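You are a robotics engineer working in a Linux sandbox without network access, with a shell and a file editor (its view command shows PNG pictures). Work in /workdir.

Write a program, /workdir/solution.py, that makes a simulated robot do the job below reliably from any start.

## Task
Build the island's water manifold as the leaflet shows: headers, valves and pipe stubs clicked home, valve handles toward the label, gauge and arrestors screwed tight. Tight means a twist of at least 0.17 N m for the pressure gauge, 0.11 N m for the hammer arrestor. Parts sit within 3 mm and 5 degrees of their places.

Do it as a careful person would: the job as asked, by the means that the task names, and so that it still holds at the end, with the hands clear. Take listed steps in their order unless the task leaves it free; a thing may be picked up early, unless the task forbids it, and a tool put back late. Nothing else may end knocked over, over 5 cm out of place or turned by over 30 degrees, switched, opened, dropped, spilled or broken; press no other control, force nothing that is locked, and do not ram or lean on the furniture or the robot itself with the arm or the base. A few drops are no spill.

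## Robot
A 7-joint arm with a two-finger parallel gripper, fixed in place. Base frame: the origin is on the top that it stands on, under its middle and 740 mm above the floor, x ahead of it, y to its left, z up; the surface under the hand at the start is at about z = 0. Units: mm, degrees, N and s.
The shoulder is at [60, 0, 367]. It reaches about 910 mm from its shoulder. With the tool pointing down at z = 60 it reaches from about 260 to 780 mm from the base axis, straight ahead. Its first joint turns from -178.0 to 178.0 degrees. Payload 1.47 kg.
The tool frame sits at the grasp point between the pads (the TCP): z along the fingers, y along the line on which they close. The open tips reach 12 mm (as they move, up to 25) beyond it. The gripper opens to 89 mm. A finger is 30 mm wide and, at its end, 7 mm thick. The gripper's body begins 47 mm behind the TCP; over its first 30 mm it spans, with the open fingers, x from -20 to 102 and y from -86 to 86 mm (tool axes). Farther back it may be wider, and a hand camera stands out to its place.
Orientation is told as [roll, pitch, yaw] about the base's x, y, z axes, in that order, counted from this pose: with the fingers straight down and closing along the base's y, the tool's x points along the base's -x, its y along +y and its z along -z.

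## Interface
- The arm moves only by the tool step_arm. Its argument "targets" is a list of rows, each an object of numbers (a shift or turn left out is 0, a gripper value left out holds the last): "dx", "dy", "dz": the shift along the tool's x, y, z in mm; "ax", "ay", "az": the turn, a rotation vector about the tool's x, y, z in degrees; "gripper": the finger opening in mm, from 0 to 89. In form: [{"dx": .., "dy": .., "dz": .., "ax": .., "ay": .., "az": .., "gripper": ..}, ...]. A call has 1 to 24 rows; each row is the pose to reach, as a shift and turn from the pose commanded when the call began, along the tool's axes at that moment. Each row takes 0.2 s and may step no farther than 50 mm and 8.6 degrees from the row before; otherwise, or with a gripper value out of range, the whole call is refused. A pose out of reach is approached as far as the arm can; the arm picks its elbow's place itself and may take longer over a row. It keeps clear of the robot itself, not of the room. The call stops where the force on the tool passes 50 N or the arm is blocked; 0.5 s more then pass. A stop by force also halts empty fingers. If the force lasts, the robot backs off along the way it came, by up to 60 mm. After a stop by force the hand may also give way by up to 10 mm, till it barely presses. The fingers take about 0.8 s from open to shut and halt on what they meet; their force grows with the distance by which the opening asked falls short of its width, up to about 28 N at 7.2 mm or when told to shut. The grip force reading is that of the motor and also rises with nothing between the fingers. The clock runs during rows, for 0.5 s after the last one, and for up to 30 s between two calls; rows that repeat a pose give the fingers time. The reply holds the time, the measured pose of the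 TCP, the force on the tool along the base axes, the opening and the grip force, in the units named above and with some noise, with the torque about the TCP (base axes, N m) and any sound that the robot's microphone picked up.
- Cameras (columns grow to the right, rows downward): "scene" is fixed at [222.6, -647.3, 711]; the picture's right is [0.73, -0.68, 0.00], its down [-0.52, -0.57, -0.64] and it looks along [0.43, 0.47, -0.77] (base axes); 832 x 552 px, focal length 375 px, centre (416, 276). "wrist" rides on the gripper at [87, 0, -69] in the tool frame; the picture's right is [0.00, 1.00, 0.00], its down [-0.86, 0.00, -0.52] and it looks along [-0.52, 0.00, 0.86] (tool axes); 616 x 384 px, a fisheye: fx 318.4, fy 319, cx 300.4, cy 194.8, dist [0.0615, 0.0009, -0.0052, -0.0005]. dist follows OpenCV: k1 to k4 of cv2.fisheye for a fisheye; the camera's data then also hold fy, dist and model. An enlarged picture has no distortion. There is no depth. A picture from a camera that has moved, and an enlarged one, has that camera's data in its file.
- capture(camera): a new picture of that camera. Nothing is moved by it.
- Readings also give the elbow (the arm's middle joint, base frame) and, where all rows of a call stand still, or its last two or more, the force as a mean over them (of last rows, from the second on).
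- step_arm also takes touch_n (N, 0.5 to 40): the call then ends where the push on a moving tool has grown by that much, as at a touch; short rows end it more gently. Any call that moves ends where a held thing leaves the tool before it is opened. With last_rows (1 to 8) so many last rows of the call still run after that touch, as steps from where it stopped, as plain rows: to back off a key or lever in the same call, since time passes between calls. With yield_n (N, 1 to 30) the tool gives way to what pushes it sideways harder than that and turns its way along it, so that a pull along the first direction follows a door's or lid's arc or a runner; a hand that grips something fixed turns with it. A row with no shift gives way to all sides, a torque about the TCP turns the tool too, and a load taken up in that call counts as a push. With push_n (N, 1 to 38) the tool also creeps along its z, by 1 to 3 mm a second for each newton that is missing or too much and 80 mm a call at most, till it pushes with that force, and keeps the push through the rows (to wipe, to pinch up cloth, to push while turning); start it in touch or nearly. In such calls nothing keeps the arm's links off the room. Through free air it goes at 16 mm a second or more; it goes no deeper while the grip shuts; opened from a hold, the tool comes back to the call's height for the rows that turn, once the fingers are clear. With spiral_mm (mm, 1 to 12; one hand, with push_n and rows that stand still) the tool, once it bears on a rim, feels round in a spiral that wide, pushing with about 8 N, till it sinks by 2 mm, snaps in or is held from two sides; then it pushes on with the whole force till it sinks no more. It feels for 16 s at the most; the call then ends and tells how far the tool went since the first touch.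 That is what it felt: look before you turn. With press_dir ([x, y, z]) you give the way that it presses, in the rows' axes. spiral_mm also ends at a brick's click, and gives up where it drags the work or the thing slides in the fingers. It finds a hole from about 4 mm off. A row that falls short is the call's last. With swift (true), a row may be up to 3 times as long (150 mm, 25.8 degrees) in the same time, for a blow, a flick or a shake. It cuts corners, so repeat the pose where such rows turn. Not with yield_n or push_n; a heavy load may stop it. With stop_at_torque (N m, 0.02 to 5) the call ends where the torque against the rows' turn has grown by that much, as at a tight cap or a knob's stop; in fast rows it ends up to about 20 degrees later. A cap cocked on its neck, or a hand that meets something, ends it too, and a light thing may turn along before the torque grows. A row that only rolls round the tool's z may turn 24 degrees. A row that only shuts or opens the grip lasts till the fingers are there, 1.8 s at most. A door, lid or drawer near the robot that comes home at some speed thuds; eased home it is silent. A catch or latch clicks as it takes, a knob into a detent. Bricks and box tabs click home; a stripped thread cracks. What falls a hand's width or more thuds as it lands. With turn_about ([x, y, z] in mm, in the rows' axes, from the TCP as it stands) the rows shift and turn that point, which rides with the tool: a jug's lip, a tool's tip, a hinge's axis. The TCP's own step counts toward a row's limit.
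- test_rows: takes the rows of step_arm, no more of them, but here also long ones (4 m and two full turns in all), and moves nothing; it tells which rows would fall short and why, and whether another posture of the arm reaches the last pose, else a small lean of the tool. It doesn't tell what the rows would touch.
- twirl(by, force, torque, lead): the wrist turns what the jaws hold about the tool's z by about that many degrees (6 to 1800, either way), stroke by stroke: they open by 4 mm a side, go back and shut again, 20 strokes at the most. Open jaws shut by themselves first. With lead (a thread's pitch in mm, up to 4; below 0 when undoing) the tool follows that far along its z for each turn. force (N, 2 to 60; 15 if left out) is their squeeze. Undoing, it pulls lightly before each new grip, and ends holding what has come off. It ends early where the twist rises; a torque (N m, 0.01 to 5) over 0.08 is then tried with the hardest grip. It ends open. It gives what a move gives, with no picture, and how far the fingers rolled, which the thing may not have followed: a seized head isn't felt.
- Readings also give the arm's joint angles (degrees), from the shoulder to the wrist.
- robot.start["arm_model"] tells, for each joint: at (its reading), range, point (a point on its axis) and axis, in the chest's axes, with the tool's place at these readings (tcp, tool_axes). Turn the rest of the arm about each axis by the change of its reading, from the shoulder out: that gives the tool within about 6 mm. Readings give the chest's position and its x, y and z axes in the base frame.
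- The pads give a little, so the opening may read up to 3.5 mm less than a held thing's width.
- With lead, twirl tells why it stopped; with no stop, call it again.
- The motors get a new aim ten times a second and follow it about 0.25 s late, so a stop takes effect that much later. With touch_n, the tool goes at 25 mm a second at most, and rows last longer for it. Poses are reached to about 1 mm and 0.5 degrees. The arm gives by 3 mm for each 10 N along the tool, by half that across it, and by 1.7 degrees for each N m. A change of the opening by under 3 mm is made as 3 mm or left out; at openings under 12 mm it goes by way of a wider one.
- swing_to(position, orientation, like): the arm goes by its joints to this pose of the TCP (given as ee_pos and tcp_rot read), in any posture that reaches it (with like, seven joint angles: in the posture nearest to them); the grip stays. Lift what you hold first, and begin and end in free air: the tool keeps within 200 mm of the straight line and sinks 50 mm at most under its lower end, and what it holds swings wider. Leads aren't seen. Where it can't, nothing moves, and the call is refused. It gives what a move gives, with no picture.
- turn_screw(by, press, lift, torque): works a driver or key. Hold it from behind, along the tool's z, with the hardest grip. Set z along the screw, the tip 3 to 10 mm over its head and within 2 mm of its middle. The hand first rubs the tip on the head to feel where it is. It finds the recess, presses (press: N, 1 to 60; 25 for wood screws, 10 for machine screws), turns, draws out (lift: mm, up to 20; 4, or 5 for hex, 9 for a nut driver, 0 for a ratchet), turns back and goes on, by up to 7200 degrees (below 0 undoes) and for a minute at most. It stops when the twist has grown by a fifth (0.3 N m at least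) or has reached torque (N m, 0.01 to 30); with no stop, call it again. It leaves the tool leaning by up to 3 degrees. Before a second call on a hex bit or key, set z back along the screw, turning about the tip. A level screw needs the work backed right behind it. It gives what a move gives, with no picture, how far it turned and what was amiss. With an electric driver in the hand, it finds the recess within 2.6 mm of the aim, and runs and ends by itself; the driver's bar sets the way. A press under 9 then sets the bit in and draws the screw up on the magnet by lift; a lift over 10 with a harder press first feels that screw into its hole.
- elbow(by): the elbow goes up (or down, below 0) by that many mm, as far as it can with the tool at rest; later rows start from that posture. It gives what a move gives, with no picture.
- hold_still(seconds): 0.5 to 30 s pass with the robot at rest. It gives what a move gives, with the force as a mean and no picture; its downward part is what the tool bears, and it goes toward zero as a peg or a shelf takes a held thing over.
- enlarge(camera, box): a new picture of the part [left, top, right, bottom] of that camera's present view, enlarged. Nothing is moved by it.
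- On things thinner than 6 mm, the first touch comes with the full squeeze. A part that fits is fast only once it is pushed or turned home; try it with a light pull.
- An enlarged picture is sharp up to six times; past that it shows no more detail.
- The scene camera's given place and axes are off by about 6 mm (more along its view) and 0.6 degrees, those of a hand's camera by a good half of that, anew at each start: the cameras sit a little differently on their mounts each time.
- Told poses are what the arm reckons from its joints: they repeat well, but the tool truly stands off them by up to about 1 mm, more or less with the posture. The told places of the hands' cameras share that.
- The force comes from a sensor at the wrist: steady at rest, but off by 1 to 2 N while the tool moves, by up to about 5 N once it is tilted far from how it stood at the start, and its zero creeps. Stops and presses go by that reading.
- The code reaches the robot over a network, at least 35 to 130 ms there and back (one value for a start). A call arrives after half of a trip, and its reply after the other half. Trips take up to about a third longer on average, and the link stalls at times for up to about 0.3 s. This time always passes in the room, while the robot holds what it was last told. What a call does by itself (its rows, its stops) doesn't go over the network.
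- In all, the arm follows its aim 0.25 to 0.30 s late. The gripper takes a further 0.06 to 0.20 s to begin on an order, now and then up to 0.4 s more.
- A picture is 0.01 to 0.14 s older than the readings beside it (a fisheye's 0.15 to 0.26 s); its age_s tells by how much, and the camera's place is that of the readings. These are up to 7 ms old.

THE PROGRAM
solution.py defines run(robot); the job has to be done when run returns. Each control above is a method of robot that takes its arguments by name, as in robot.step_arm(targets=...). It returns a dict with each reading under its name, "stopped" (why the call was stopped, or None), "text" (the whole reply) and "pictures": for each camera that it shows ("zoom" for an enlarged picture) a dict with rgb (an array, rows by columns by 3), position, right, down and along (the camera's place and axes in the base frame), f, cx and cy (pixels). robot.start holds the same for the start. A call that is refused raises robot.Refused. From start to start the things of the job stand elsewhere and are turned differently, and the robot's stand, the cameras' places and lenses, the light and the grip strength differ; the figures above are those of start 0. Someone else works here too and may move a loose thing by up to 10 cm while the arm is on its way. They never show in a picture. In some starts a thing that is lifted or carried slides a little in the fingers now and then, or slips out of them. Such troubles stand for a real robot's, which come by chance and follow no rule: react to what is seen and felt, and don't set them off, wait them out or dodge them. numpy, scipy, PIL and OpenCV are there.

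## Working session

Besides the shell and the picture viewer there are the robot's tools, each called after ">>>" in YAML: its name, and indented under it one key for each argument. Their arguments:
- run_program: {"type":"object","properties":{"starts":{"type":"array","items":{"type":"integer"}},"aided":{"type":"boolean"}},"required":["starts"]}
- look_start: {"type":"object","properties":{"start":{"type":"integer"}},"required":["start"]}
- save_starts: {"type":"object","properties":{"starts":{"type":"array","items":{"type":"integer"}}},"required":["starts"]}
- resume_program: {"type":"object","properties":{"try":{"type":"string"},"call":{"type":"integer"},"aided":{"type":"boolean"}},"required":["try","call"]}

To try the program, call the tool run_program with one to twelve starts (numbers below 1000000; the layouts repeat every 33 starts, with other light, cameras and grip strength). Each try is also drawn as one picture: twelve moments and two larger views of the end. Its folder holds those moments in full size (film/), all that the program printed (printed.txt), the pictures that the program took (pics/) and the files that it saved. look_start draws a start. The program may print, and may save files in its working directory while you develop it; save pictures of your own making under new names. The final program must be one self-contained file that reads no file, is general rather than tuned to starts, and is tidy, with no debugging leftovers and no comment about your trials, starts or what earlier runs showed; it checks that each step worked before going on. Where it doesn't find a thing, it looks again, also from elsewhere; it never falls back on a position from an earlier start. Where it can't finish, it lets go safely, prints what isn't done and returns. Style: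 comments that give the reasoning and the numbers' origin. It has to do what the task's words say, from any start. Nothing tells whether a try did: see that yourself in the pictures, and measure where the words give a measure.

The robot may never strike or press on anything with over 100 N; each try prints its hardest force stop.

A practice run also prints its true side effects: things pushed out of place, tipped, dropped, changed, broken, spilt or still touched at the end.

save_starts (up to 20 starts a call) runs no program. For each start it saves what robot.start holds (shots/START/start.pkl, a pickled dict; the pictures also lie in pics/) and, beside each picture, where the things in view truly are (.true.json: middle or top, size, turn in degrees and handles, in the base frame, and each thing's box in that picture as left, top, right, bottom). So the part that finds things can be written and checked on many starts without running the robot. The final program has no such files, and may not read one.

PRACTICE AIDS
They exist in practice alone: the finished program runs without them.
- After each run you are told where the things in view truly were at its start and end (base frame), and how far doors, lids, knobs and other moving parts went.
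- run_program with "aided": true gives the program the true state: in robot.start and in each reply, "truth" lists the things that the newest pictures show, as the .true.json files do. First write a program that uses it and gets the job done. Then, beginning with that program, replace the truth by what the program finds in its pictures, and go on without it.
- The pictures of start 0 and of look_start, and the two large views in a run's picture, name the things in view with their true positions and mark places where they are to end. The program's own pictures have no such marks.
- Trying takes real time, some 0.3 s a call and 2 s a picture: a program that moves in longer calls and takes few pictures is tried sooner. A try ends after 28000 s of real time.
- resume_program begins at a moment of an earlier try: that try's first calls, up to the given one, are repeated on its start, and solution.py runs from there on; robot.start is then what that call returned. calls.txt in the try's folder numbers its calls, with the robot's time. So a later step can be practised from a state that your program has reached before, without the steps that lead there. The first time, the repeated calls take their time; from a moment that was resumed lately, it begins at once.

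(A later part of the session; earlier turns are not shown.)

```bash
cd /workdir && ls && wc -l src/*.py && cat src/00_*.py src/05_debug.py src/10_geometry.py src/20_models.py 2>/dev/null
```

```text
dev
pics
runs
shots
solution.py
src
start0
    37 src/05_debug.py
   141 src/10_geometry.py
   172 src/20_models.py
   292 src/30_vision.py
   301 src/35_search.py
   117 src/40_kinematics.py
    90 src/45_grasps.py
   297 src/50_planning.py
   185 src/60_arm.py
   319 src/70_bench.py
   364 src/80_job.py
  2315 total
import numpy as np, pickle, time, traceback, os, resource  #DBG
_LOG = {}  #DBG
np.set_printoptions(precision=1, suppress=True, linewidth=200)  #DBG
def note(*a, to="log.txt"):  #DBG
    if to not in _LOG: _LOG[to] = open(to, "w")  #DBG
    print(*[f"{x:.2f}" if isinstance(x, float) else str(x) for x in a], file=_LOG[to], flush=True)  #DBG
_N = [0, None, None]  #DBG
def trace(arm, control, k, r, aim):  #DBG
    o = {a: b for a, b in k.items() if a not in ("targets", "position", "orientation", "like", "seconds", "press_dir")}  #DBG
    x = {a: str(b)[:90] for a, b in r.items() if b and (a in ("stopped", "heard") or a.startswith("out of"))}  #DBG
    note(r["t"], control, len(k.get("targets", "")) or "", o or "", arm.tool[:3, 3], "e", (arm.tool - aim)[:3, 3], "F", arm.force, "M", (arm.torque * 100).round(), "w", arm.width, "q", arm.joints.round().astype(int), x or "", to="trace.txt")  #DBG
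    if x: note("   !", r["t"], control, o or "", x)  #DBG
    _N[0] = r["t"]  #DBG
def off(A, B):  #DBG
    return f"d={B[:3, 3] - A[:3, 3]} r={rotation_vector(B @ inverse(A))}"  #DBG
def record(tag, arm, views, kind, T, others, fitted, met):  #DBG
    number = lambda solids: next(i for i, k in enumerate(KINDS) if k.solids is solids)  #DBG
    pickle.dump(dict(tag=tag, t=_N[0], cams={c.name: (c.mount, c.grey) for c in (arm.wrist, arm.scene)}, kind=KINDS.index(kind), T=T, fitted=fitted, met=met, others=[(number(s), P) for s, P in others], width=arm.width, truth=_N[2],  #DBG
                     views=[(np.array(v.picture["position"]), np.array(v.picture["along"]), v.picture["f"], int(v.picture["rgb"][::16, ::16].sum()), v.carrier, v.state) for v in views]), open("fits.pkl", "ab"))  #DBG
def guarded(f):  #DBG
    def g(robot):  #DBG
        try: (resumed if os.path.exists("/workdir/RESUME") else f)(robot)  #DBG
        except Exception: note(traceback.format_exc()); print("CRASH", traceback.format_exc()[-300:])  #DBG
        note("END t", _N[0], "cpu", time.process_time(), "MB", resource.getrusage(0).ru_maxrss // 1024)  #DBG
    return g  #DBG
def resumed(robot):  #DBG
    path, script = open("/workdir/RESUME").read().split("\n", 1)  #DBG
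    class Again:  #DBG
        start = dict(robot.hold_still(seconds=0.5), pictures={c: robot.capture(camera=c)["pictures"][c] for c in ("wrist", "scene")})  #DBG
        def __getattr__(self, name): return getattr(robot, name)  #DBG
    d, job = pickle.load(open(path, "rb")), Job(Again())  #DBG
    for c in (job.arm.wrist, job.arm.scene): c.mount, c.grey = d["cams"][c.name]  #DBG
    for i, T, built, clicked in d["things"]: job.things.append(Thing(KINDS[i], T, built)); job.things[-1].clicked = clicked  #DBG
    job.traces, steps = d["traces"], leaflet_steps(job.things[0])  #DBG
    seats = [s for qs in steps for q in qs for s in q]  #DBG
    for s, (part, done) in zip(seats, d["seats"]): s.part, s.done = part and job.things[part], done  #DBG
    exec(script, dict(globals(), job=job, steps=steps, seats=seats, arm=job.arm))  #DBG
import contextlib
import functools
import itertools

import cv2
import numpy as np
from scipy.ndimage import distance_transform_edt, map_coordinates
from scipy.spatial import ConvexHull, cKDTree
from scipy.spatial.transform import Rotation

# ---------------------------------------------------------------------------------------------
# Poses (4 x 4 matrices; mm and degrees)
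# ---------------------------------------------------------------------------------------------

X, Y, Z = np.eye(3)


def unit(v):
    v = np.asarray(v, float)
    return v / (np.linalg.norm(v, axis=-1, keepdims=True) + 1e-12)


def heading(degrees):
    """The level unit vector at this azimuth."""
    return np.array([np.cos(np.radians(degrees)), np.sin(np.radians(degrees)), 0.0])


def azimuth(v):
    return np.degrees(np.arctan2(v[1], v[0]))


def angle_between(a, b):
    return np.degrees(np.arccos(np.clip(unit(a) @ unit(b), -1, 1)))


def pose(position=(0, 0, 0), rotation=np.eye(3)):
    T = np.eye(4)
    T[:3, :3], T[:3, 3] = rotation, position
    return T


def turn(axis, degrees, about=(0, 0, 0)):
    """The turn about a line through a point."""
    R = Rotation.from_rotvec(np.asarray(axis, float) * np.radians(degrees)).as_matrix()
    return pose(about - R @ about, R)


def frame(position, z, x):
    """The pose with this z axis, and its x axis as near to x as can be."""
    z = unit(z)
    x = unit(np.asarray(x, float) - z * (z @ x))
    return pose(position, np.column_stack([x, np.cross(z, x), z]))


def inverse(T):
    return pose(-T[:3, :3].T @ T[:3, 3], T[:3, :3].T)


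def carry(T, points):
    return np.asarray(points, float) @ T[:3, :3].T + T[:3, 3]


def shifted(T, by):
    return pose(by) @ T


def rotation_vector(T):
    return Rotation.from_matrix(T[:3, :3]).as_rotvec(degrees=True)


def blend(A, B, share):
    """The pose that lies this share of the straight way from A to B."""
    step = inverse(A) @ B
    part = Rotation.from_rotvec(rotation_vector(step) * share, degrees=True).as_matrix()
    return A @ pose(step[:3, 3] * share, part)


def ramp(value, zero, one):
    """Rises from 0 to 1 as value goes from zero to one."""
    return np.clip((value - zero) / (one - zero), 0, 1)


class Solid:
    """A convex piece of a thing, in one colour."""

    def __init__(self, colour, corners):
        self.colour = colour
        self.corners = np.asarray(corners, float)
        self.planes = np.unique(ConvexHull(self.corners).equations.round(4), axis=0)
        self.middle = (self.corners.min(0) + self.corners.max(0)) / 2
        self.radius = np.linalg.norm(self.corners - self.middle, axis=1).max()

    def outside(self, points):
        """How far each point lies outside the piece (a little too low off its edges)."""
        return (points @ self.planes[:, :3].T + self.planes[:, 3]).max(1)

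    def surface(self, spacing):
        """Points all over the piece, about this far apart."""
        axes = [np.linspace(low, high, int((high - low) / spacing) + 2)
                for low, high in zip(self.corners.min(0), self.corners.max(0))]
        points = np.stack(np.meshgrid(*axes), -1).reshape(-1, 3)
        points = points[np.abs(self.outside(points)) < spacing / 2]
        for _ in range(2):
            gaps = points @ self.planes[:, :3].T + self.planes[:, 3]
            points = points - gaps.max(1)[:, None] * self.planes[gaps.argmax(1), :3]
        return points

    def distance(self, origins, directions):
        """How far each ray goes till it enters the piece; inf where it misses."""
        origins, directions = np.broadcast_arrays(origins, directions)
        found = np.full(len(origins), np.inf)
        near = np.linalg.norm(np.cross(self.middle - origins, directions), axis=1) < self.radius
        slope = directions[near] @ self.planes[:, :3].T
        slope[np.abs(slope) < 1e-9] = 1e-9
        reach = -(origins[near] @ self.planes[:, :3].T + self.planes[:, 3]) / slope
        enter = np.where(slope < 0, reach, -np.inf).max(1)
        leave = np.where(slope > 0, reach, np.inf).min(1)
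        found[near] = np.where((enter < leave) & (enter > 0), enter, np.inf)
        return found


def lathe(colour, profile, origin=(0, 0, 0), axis=Z, sides=24):
    """A turned piece from (height, radius) pairs."""
    a = np.arange(sides) * 2 * np.pi / sides
    rings = [np.column_stack([r * np.cos(a), r * np.sin(a), np.full(sides, h)]) for h, r in profile]
    return Solid(colour, carry(frame(origin, axis, np.roll(axis, 1)), np.vstack(rings)))


def box(colour, xs, ys, zs):
    return Solid(colour, list(itertools.product(xs, ys, zs)))


def first_hit(bodies, origins, directions):
    """For each ray: the distance to the nearest piece of (solids, pose) pairs, and its number, or -1."""
    distances = [np.full(len(np.broadcast_arrays(origins, directions)[0]), np.inf)]
    for solids, T in bodies:
        own_origins, own_directions = carry(inverse(T), origins), directions @ T[:3, :3]
        distances += [solid.distance(own_origins, own_directions) for solid in solids]
    distances = np.array(distances)
    return distances.min(0), distances.argmin(0) - 1


# ---------------------------------------------------------------------------------------------
# The shapes of the things, measured from close pictures (mm)
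# ---------------------------------------------------------------------------------------------

# Board frame: origin in the middle of its top, x along the headers toward their caps, y away from
# the ISLAND WATER label. The leaflet has the cold (blue) header next to that label, both brass
# inlets at the COLD and HOT tags, and the gauge on the cold header's outer port.
BOARD_TOP = 18
ROW = {"blue": -40.4, "red": 60.1}
CLIPS = {"blue": (-88, 96), "red": (-14, 96)}
PORTS = {"blue": (-123, -53), "red": (-53,)}
SPIGOTS = {"blue": (5, 65, 125), "red": (65, 125)}
HEADER_MIDDLE = {"blue": -6, "red": 31}
HEADER_LENGTH = {"blue": 308, "red": 236}
CLIP_FLOOR = 3
TUBE_HEIGHT = 21  # of a header's axis over the foot of its collars
PORT_TOP, SPIGOT_TOP = 30, 41  # over that axis


def board_shape():
    solids = [box("wood", (-180, 180), (-108, 108), (-BOARD_TOP, 0)),
              box("white", (-75.3, 75.5), (-104, -79.8), (0, 0.3)),
              box("blue", (-138.3, -93), (-101.9, -81.9), (0, 0.3)),
              box("red", (-134, -89), (50.1, 70.1), (0, 0.3))]
    wall = ((27, 0), (27, 24), (23.5, 24), (20.5, 18), (20.5, 0))
    for colour, y in ROW.items():
        for x in CLIPS[colour]:
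            ends = (x - 13.4, x + 13.4)
            solids.append(box("black", ends, (y - 27, y + 27), (0, 9.5)))
            solids += [Solid("black", [(end, y + side * b, h) for end in ends for b, h in wall])
                       for side in (-1, 1)]
    return solids


def header_shape(colour):
    """Origin on the tube's axis at half its length; x toward the cap, z along the spigots."""
    half, middle = HEADER_LENGTH[colour] / 2, HEADER_MIDDLE[colour]
    solids = [lathe("copper", [(12.6 - half, 14.2), (half - 10, 14.2)], axis=X),
              lathe("copper", [(half - 10, 15.2), (half, 15.2)], axis=X),
              lathe("brass", [(-half, 11), (12.6 - half, 11)], axis=X)]
    solids += [box(colour, (x - middle - 7.7, x - middle + 7.7), (-19.8, 19.8), (-TUBE_HEIGHT, 18.5))
               for x in CLIPS[colour]]
    solids += [lathe("brass", [(8, 11.8), (PORT_TOP, 11.8)], (x - middle, 0, 0)) for x in PORTS[colour]]
    for x in SPIGOTS[colour]:
        foot = (x - middle, 0, 0)
        solids += [lathe("copper", [(8, 11), (19, 11), (22, 8)], foot),
                   lathe("copper", [(22, 7.9), (SPIGOT_TOP - 1.5, 7.9), (SPIGOT_TOP, 7)], foot)]
    return solids


def valve_shape(colour):
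    """Origin in the middle; z along the bore, x toward the handle. Its two ends are alike."""
    cuff = np.array([(8.3, 12), (9.8, 13.15), (28.8, 13.15), (30, 12.2)])
    return [lathe(colour, cuff), lathe(colour, cuff * [-1, 1]),
            lathe("brass", [(-8.3, 11.4), (0, 12.3), (8.3, 11.4)]),
            lathe("brass", [(9, 3.9), (18.5, 3.9)], axis=X, sides=8),
            lathe(colour, [(-14, 2.6), (-12, 4.8), (12, 4.8), (14, 2.6)], (23, 0, 0), Y, sides=8)]


def stub_shape(colour):
    """Origin in the middle; z along the pipe."""
    return [lathe(colour, [(-40, 8), (40, 8)])]


def arrestor_shape():
    """Origin in the middle; the thread is at the lower end of z."""
    return [lathe("copper", [(-29, 9), (-24, 12.5), (41, 12.5), (47, 10), (49, 6)]),
            lathe("brass", [(-38, 9.6), (-29, 9.6)]),
            lathe("brass", [(-49, 5), (-47.5, 6.4), (-38, 6.4)])]


def gauge_shape():
    """Origin in the middle; the thread is at the lower end of z, the dial at the upper."""
    return [lathe("black", [(2, 25), (19.5, 25)]),
            lathe("plain", [(19.5, 25.4), (25, 25.4)]),
            lathe("white", [(25, 25.4), (25.5, 25.4)]),
            lathe("brass", [(-14.5, 9), (2, 9)]),
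            lathe("brass", [(-25.5, 5), (-24, 6.4), (-14.5, 6.4)])]


def leaflet_shape():
    """Origin under the middle of the sheet's lower edge; y toward the struts behind it."""
    return [Solid("white", [(x, y + d, z) for x in (-210, 210) for y, z in ((0, 0), (146, 265))
                            for d in (0, 3)]),
            box("white", (-210, 210), (0, 193), (0, 2)),
            Solid("plain", [(x, y, z) for x in (-130, 130) for y, z in ((6, 2), (120, 205), (190, 2))])]


class Kind:
    """A kind of thing: its shape, how many there are, and the ways in which it can rest.

    A rest is its pose on a surface at z = 0, up to a shift on that surface and a turn about z.
    """

    def __init__(self, name, colour, count, solids, tips, rare_tips=(), foot=0):
        self.name, self.colour, self.count, self.solids = name, colour, count, solids
        self.corners = np.vstack([solid.corners for solid in solids])
        self.radius = np.linalg.norm(np.ptp(self.corners, axis=0)) / 2
        self.spacing = np.clip(self.radius / 40, 3, 6)
        self.round = name in ("gauge", "arrestor", "stub")  # turning it about its z changes nothing
        self.rests = [self.resting(tip, foot) for tip in tips] + [self.resting(tip) for tip in rare_tips]
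        self.usual = len(tips)
        # The rests in which it may be set down on the way.
        self.perches = [self.resting(tip) for tip in {"header": [UPRIGHT, LYING, turn(X, -90)],
                                                      "gauge": [LYING, UPRIGHT], "stub": [UPRIGHT, LYING]}.get(name, tips[:1])]

    def __str__(self):
        return f"{self.colour} {self.name}".strip()

    def resting(self, tip, foot=0):
        return shifted(tip, Z * (foot - carry(tip, self.corners)[:, 2].min()))

    def points(self):
        return np.vstack([solid.surface(self.spacing) for solid in self.solids])


UPRIGHT, LYING = np.eye(4), turn(X, 90)
END_OVER_END = turn(X, 180)  # leaves a valve or a stub as it was
BOARD = Kind("board", "", 1, board_shape(), [UPRIGHT])
LEAFLET = Kind("leaflet", "", 1, leaflet_shape(), [UPRIGHT])
PIPE_HOLDER = Kind("pipe holder", "", 1, [box("wood", (-125, 125), (-25, 25), (0, 30))], [UPRIGHT])
GAUGE_HOLDER = Kind("gauge holder", "", 1, [box("wood", (-100, 100), (-22, 22), (0, 24))], [UPRIGHT])
# The gauge stands on its stem, lies on its dial, leans on stem and rim, or stands on its rim.
GAUGE = Kind("gauge", "", 1, gauge_shape(), [UPRIGHT, turn(X, 180)], [turn(X, 54.5), LYING])
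ARRESTOR = Kind("arrestor", "", 2, arrestor_shape(), [LYING, UPRIGHT])
HEADERS, VALVES, STUBS = {}, {}, {}
for _colour, _places in SPIGOTS.items():
    HEADERS[_colour] = Kind("header", _colour, 1, header_shape(_colour), [UPRIGHT, LYING, turn(X, -90)])
    # A valve rolls till the end of its handle's bar meets the bench, 3 degrees short of level.
    VALVES[_colour] = Kind("valve", _colour, len(_places), valve_shape(_colour),
                           [turn(Y, -3) @ LYING, UPRIGHT])
    # The floor of the holder's holes is 8 mm over the bench.
    STUBS[_colour] = Kind("stub", _colour, len(_places), stub_shape(_colour), [UPRIGHT],
                          [LYING, UPRIGHT], foot=8)
# Large things come first, since they hide, or look in part like, the small ones.
KINDS = [BOARD, LEAFLET, *HEADERS.values(), PIPE_HOLDER, GAUGE_HOLDER, *VALVES.values(),
         *STUBS.values(), ARRESTOR, GAUGE]


def fingertip(width):
    """How far the tips reach past the TCP: they ride on 55 mm links, 12 mm out when fully open."""
    return np.sqrt(55 ** 2 - (width / 2 - 9) ** 2) - 30


@functools.cache
def finger_shapes(width):
    """Both fingers and their links in the tool frame, at this opening."""
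    inner, tip = width / 2, fingertip(width)
    swing = np.arcsin((inner - 9) / 55) + np.radians(25.5)
    knuckle = (35 + 57 * np.sin(swing), -91 + 57 * np.cos(swing))
    profiles = [[(inner, tip), (inner + 7, tip), (inner + 7, tip - 8), (inner, tip - 8)],
                [(inner, tip - 8), (inner + 11, tip - 8), (inner + 14, tip - 40), (inner, tip - 40)],
                [(inner + 2, tip - 40), (inner + 17, tip - 37), (inner + 33, tip - 56), knuckle,
                 (knuckle[0], knuckle[1] - 12), (42, -98), (12, -76)]]
    return [Solid("plain", [(x, side * y, z) for x in (-15, 15) for y, z in profile])
            for profile in profiles for side in (-1, 1)]


# The gripper's body, its flange with the cable's plug, the box on its back, the camera on its arm.
HAND_BODY = [Solid("plain", [(sx * x, sy * y, z) for sx in (-1, 1) for sy in (-1, 1)
                             for x, y, z in ((22, 40, -47), (30, 51, -80), (37, 51, -150))]),
             box("plain", (-42, 42), (-58, 42), (-190, -150)),
             box("plain", (-56, -30), (-30, 30), (-122, -78)),
             Solid("plain", [(x, y, z) for y in (-24, 24) for x, z in (
                 (66, -78), (103, -55), (119, -82), (82, -106), (30, -160), (30, -135))])]
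CAMERA = frame((87, 0, -69), (-0.517, 0, 0.856), Y)
# The robot's own stand: plate, post under it, column and the pole at its back.
PLATE = box("plain", (-137, 137.5), (-131.5, 215.5), (68, 103))
STAND = [PLATE, lathe("plain", [(0, 92), (68, 92)]), lathe("plain", [(103, 66), (440, 66)], (60, 0, 0)),
         lathe("plain", [(103, 36), (900, 36)], (-100, 170, 0))]
```

```bash
cd /workdir && cat src/30_vision.py
```

```text
# ---------------------------------------------------------------------------------------------
# Seeing
# ---------------------------------------------------------------------------------------------

MATERIALS = ["blue", "red", "copper", "brass", "wood", "white", "black"]


def colour_share(colour, rgb):
    """How much (0 to 1) white-balanced pixels look like this material.

    Measured hues: red -5 to 8, copper 12 to 26, brass 33 to 46, blue near 215. Wood shares the
    hue of brass, but its saturation stays under 0.5; the bench's stays under 0.2.
    """
    hsv = cv2.cvtColor(np.float32(rgb).reshape(1, -1, 3), cv2.COLOR_RGB2HSV).reshape(rgb.shape)
    hue, saturation, value = (hsv[..., 0] + 60) % 360 - 60, hsv[..., 1], hsv[..., 2]
    hues, saturations = {
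        "blue": ((185, 200, 235, 250), (0.17, 0.35, 1.1, 1.2)),
        "red": ((-30, -15, 7, 12), (0.22, 0.42, 1.1, 1.2)),
        "copper": ((7, 12, 26, 31), (0.30, 0.50, 1.1, 1.2)),
        "brass": ((25, 31, 52, 62), (0.46, 0.58, 1.1, 1.2)),
        "wood": ((22, 28, 42, 52), (0.17, 0.27, 0.52, 0.62)),
        "grey": ((-99, -98, 398, 399), (-1, -0.9, 0.17, 0.28)),
    }[colour]
    return (ramp(hue, *hues[:2]) * ramp(hue, hues[3], hues[2])
            * ramp(saturation, *saturations[:2]) * ramp(saturation, saturations[3], saturations[2])
            * ramp(value, 12, 30))


def edge_share(colour, inside, outside):
    """How much (0 to 1) a pair of colours looks like the rim of a piece of this material."""
    light_in, light_out = inside.mean(-1) + 4, outside.mean(-1) + 4
    if colour == "black":
        return ramp(light_in / light_out, 0.93, 0.7) * ramp(np.ptp(inside, axis=-1), 40, 22)
    if colour == "white":
        paler = ramp(inside.min(-1) / (outside.min(-1) + 4), 1.05, 1.3)
        return paler * colour_share("grey", inside)
    own, other = colour_share(colour, inside), colour_share(colour, outside)
    if colour in ("copper", "brass"):
        # Glare on metal is no rim, but metal in glare against a darker ground is one.
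        other = np.maximum(other, ramp(light_out / light_in, 1.15, 1.5) * ramp(light_out, 170, 215))
        own = np.maximum(own, 0.5 * ramp(light_in, 205, 235))
    return np.clip(own - other, 0, 1)


class View:
    """A picture, with its camera's place corrected by the calibration."""

    def __init__(self, picture, carrier, mount, grey, hiders):
        axes = np.column_stack([picture["right"], picture["down"], picture["along"]])
        self.told = pose(picture["position"], Rotation.from_matrix(axes).as_matrix())
        self.picture, self.carrier = picture, carrier
        self.correct(mount)
        self.focal = np.array([picture["f"], picture.get("fy", picture["f"])])
        self.centre = np.array([picture["cx"], picture["cy"]]) - 0.5  # pixels count from a corner
        self.bend = picture.get("dist")
        self.rgb = np.float32(picture["rgb"] / grey)
        self.smooth = cv2.GaussianBlur(self.rgb, (0, 0), 0.8)
        self.size = np.array(self.rgb.shape[1::-1])
        self.hiders = list(hiders)  # (solids, pose) of the fingers and what else is in the way

    def correct(self, mount):
        """mount takes the camera from its told place to its true one, in its carrier's frame."""
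        self.pose = self.carrier @ mount @ inverse(self.carrier) @ self.told

    @property
    def eye(self):
        return self.pose[:3, 3]

    def bent(self, angle):
        """OpenCV's fisheye model: the factor by which it stretches an angle off the axis."""
        return np.polyval(np.r_[self.bend[::-1], 1], angle * angle)

    def pixels(self, points):
        own = (np.asarray(points, float) - self.eye) @ self.pose[:3, :3]
        if self.bend is None:
            return own[..., :2] / np.maximum(own[..., 2:], 1) * self.focal + self.centre
        off = np.hypot(own[..., 0], own[..., 1]) + 1e-9
        angle = np.minimum(np.arctan2(off, own[..., 2]), 1.5)
        return own[..., :2] * (angle * self.bent(angle) / off)[..., None] * self.focal + self.centre

    def rays(self, pixels):
        flat = (np.asarray(pixels, float) - self.centre) / self.focal
        if self.bend is not None:
            off = np.linalg.norm(flat, axis=-1) + 1e-9
            angle = off
            for _ in range(6):
                angle = off / self.bent(angle)
            flat = flat * (np.tan(angle) / off)[..., None]
        return unit(np.concatenate([flat, np.ones_like(flat[..., :1])], -1)) @ self.pose[:3, :3].T

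    def on_level(self, pixels, height):
        rays = self.rays(pixels)
        return self.eye + rays * ((height - self.eye[2]) / np.minimum(rays[..., 2:], -0.01))

    def shows(self, pixels, margin=3):
        return ((pixels >= margin) & (pixels < self.size - 1 - margin)).all(-1)

    def covered(self, bodies):
        """The pixels that these (solids, pose) pairs take up, found on a coarser grid."""
        columns, rows = (np.arange(1, size, 3) for size in self.size)
        rays = self.rays(np.stack(np.meshgrid(columns, rows), -1).reshape(-1, 2))
        hit = first_hit(bodies, self.eye, rays)[1].reshape(len(rows), -1) >= 0
        return cv2.resize(np.uint8(hit), tuple(self.size), interpolation=cv2.INTER_NEAREST) > 0

    def maps(self):
        """For each material, how much each pixel shows it; NaN where the view is blocked.

        White and black count against their surroundings: by a factor of 1.35 and 1.6 in full.
        """
        maps = np.array([colour_share(material, self.smooth) for material in MATERIALS[:-2]]
                        + [np.log(self.smooth.min(-1) + 4) / np.log(1.35),
                           -np.log(self.smooth.max(-1) + 4) / np.log(1.6)], np.float32)
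        maps[-2] = cv2.morphologyEx(maps[-2], cv2.MORPH_CLOSE, np.ones((5, 5)))  # bridges print
        maps[:, self.covered(self.hiders)] = maps[:, [0, -1]] = maps[:, :, [0, -1]] = np.nan
        return maps

    def unexplained(self):
        """The pixels in which a thing may yet be found: within reach, not seen at too flat a slant."""
        ground = self.on_level(np.moveaxis(np.indices(self.size[::-1])[::-1], 0, -1), 0)
        return (np.isfinite(self.maps[0]) & (np.linalg.norm(ground - self.eye, axis=-1) < 1.7 * self.eye[2])
                & (np.linalg.norm(ground[..., :2], axis=-1) < 1100) & (ground[..., 0] > -150))

    def strike_out(self, things):
        """Takes the colours of these things out of the search. Things may lie on wood, though."""
        wood = [([solid for solid in thing.kind.solids if solid.colour == "wood"], thing.pose) for thing in things]
        rest = [([solid for solid in thing.kind.solids if solid.colour != "wood"], thing.pose) for thing in things]
        taken = self.covered(rest)
        self.maps[:-2, taken] *= 0
        self.maps[MATERIALS.index("wood"), self.covered(wood)] *= 0
        self.unexplained[taken] = False

    def colours(self, pixels):
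        at = [pixels[..., 1], pixels[..., 0]]
        return np.stack([map_coordinates(self.smooth[..., c], at, order=1, mode="nearest")
                         for c in range(3)], -1)


class Outline:
    """The points of a thing's outline that a view should show, and where it does show them."""

    def __init__(self, view, solids, T, others=()):
        self.view = view
        bodies = [(solids, T)] + list(others) + view.hiders
        palette = np.array([solid.colour for group, _ in bodies for solid in group] + [""])
        to_camera = inverse(view.pose) @ T
        spacing = max(1.5, np.sqrt(sum(solid.radius for solid in solids)) / 7)
        points, tangents, owners = [np.zeros((0, 3))], [np.zeros((0, 3))], [np.zeros(0, int)]
        for number, solid in enumerate(solids):
            own = carry(to_camera, solid.corners)
            if solid.colour == "plain" or own[:, 2].min() < 25:  # the picture cuts off what is nearer
                continue
            rim = solid.corners[cv2.convexHull(np.float32(own[:, :2] / own[:, 2:]),
                                               returnPoints=False)[:, 0]]
            sides = np.roll(rim, -1, 0) - rim
            ends = np.cumsum(np.linalg.norm(sides, axis=1))
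            at = np.arange(spacing / 2, ends[-1], spacing)
            side = np.searchsorted(ends, at)
            points.append(rim[side] + sides[side] - unit(sides[side]) * (ends[side] - at)[:, None])
            tangents.append(unit(sides[side]))
            owners.append(np.full(len(at), number))
        points, tangents, owners = map(np.concatenate, (points, tangents, owners))
        world = carry(T, points)
        pixels = view.pixels(world)
        along = view.pixels(world + 0.2 * tangents @ T[:3, :3].T) - pixels
        normals = unit(along[:, ::-1] * [1, -1])
        depth = np.linalg.norm(world - view.eye, axis=1)
        scale = view.focal[0] / depth  # pixels per mm
        nudge = normals * np.maximum(0.7 * scale, 1.0)[:, None]
        _, inner = first_hit(bodies, view.eye, view.rays(pixels - nudge))
        beyond, outer = first_hit(bodies, view.eye, view.rays(pixels + nudge))
        # An edge that runs along the line of sight is short in the picture, and counts less.
        weights = np.linalg.norm(along, axis=1) / (0.2 * scale)
        keep = ((inner == owners) & (beyond > depth - 1.5) & (palette[outer] != palette[owners])
                & view.shows(pixels) & (weights > 0.2))
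        self.points, self.normals, self.scale = points[keep], normals[keep], scale[keep]
        self.weights, self.palette, self.expected = weights[keep], palette[owners[keep]], pixels[keep]
        self.found, self.strength = self.expected, np.zeros(keep.sum())

    def search(self, reach, lenient=False):
        """Looks across the outline, this many mm each way, for the rim of each piece."""
        if not len(self.points):
            return self
        half = max(3.0, reach * np.median(self.scale))
        step = max(0.5, half / 24)
        offsets = np.arange(-np.ceil(half / step), np.ceil(half / step) + 1) * step
        gap = int(np.ceil(max(1.5, 0.35 * np.median(self.scale)) / step))
        wide = np.arange(-len(offsets) // 2 + 1 - gap, len(offsets) // 2 + 1 + gap) * step
        line = self.view.colours(self.expected[:, None] + wide[:, None] * self.normals[:, None])
        inside, outside = line[:, :-2 * gap], line[:, 2 * gap:]
        share = np.zeros(inside.shape[:2])
        for colour in set(self.palette):
            rows = self.palette == colour
            share[rows] = edge_share(colour, inside[rows], outside[rows])
        if lenient:
            # In glare or deep shade a material loses its colour, but its rim still shows as a change.
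            change = np.linalg.norm(inside - outside, axis=2) / (inside + outside + 20).mean(2)
            share = np.maximum(share, 0.3 * ramp(change, 0.08, 0.25))
        slope = np.linalg.norm(np.gradient(line, axis=1), axis=2)[:, gap:-gap]
        merit = share * np.sqrt(slope) * np.exp(-0.5 * (offsets / half) ** 2)
        rows, best = np.arange(len(line)), merit.argmax(1)
        # The materials tell which rim it is; the steepest change of colour tells just where.
        window = np.clip(best[:, None] + np.arange(-gap, gap + 1), 0, len(offsets) - 1)
        steep = slope[rows[:, None], window]
        steep = np.maximum(steep - 0.6 * steep.max(1, keepdims=True), 1e-9)
        offset = (offsets[window] * steep).sum(1) / steep.sum(1)
        self.found = self.expected + offset[:, None] * self.normals
        self.strength = ramp(share[rows, best], 0.1, 0.5) * self.view.shows(self.found)
        return self

    def misfit(self, T):
        """How far (mm) each point of the outline lies from the rim that was found."""
        off = self.view.pixels(carry(T, self.points)) - self.found
        return (off * self.normals).sum(1) / self.scale

    def matched(self, T):
        """How many of the outline's points have a rim at their place."""
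        return (self.weights * self.strength * (np.abs(self.misfit(T)) < np.maximum(0.8, 1.3 / self.scale))).sum()

    def trust(self, T, tolerance):
        tolerance = np.maximum(tolerance, 0.5 / self.scale)
        return self.weights * self.strength / (1 + (self.misfit(T) / tolerance) ** 2)


def refine(outlines, place, doubts, tolerance, start):
    """Gauss-Newton on the numbers that place(numbers) turns into a pose; doubts are their priors."""
    def misfits(numbers):
        T = place(numbers)
        return np.concatenate([outline.misfit(T) for outline in outlines])

    numbers = start.copy()
    for _ in range(3):
        slopes = np.column_stack([misfits(numbers + 0.01 * e) for e in np.eye(len(numbers))])
        now, T = misfits(numbers), place(numbers)
        slopes = (slopes - now[:, None]) / 0.01
        # Neighbouring points err together, so each is worth only a part of a measurement.
        trust = 0.5 * np.concatenate([outline.trust(T, tolerance) for outline in outlines])
        prior = 1 / np.asarray(doubts, float) ** 2
        numbers -= np.linalg.solve(slopes.T @ (slopes * trust[:, None]) + np.diag(prior),
                                   slopes.T @ (now * trust) + prior * numbers)
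    return numbers


def support(outlines, T):
    """The share of the outline along which the pictures show a rim."""
    total = sum(outline.weights.sum() for outline in outlines)
    return sum(outline.matched(T) for outline in outlines) / total if total > 12 else 0.0


def converge(views, solids, place, doubts, reach, others, lenient=False):
    """Seeks the rims in ever narrower bands and refines. Returns the numbers and their support."""
    numbers = np.zeros(len(doubts))
    for band in [reach] + [r for r in reach * 0.6 ** np.arange(8) if r > 1.5] + [1.5]:
        T = place(numbers)
        outlines = [Outline(view, solids, T, others).search(band, lenient) for view in views]
        numbers = refine(outlines, place, doubts, band / 4, numbers)
    return numbers, support(outlines, place(numbers))


def fit(views, solids, T, freedoms, reach, others=(), lenient=False):
    """Moves a model till its outline lies on the pictures' rims. Returns its pose and support.

    A freedom is (axis, point, doubt): a shift along the axis if point is None, else a turn.
    """
    def place(numbers):
        moved = T
        for (axis, point, _), number in zip(freedoms, numbers):
            moved = (pose(axis * number) if point is None else turn(axis, number, point)) @ moved
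        return moved

    numbers, met = converge(views, solids, place, [doubt for _, _, doubt in freedoms], reach, others, lenient)
    return place(numbers), met


def calibrate(views, T, others, seat_doubts, board_doubts):
    """Fits a camera's true seat and the board together. Returns both, and their support.

    The doubts are those of the seat's place and turn, and of the board's place and turn.
    """
    def mount(numbers):
        return pose(numbers[:3], Rotation.from_rotvec(numbers[3:6], degrees=True).as_matrix())

    def place(numbers):
        for view in views:
            view.correct(mount(numbers))
        return pose(numbers[6:9]) @ turn(Z, numbers[9], T[:3, 3]) @ T

    doubts = np.r_[np.repeat(seat_doubts, 3), board_doubts]
    numbers, met = converge(views, BOARD.solids, place, doubts, 2.5 * seat_doubts[0], others)
    return place(numbers), mount(numbers), met
```

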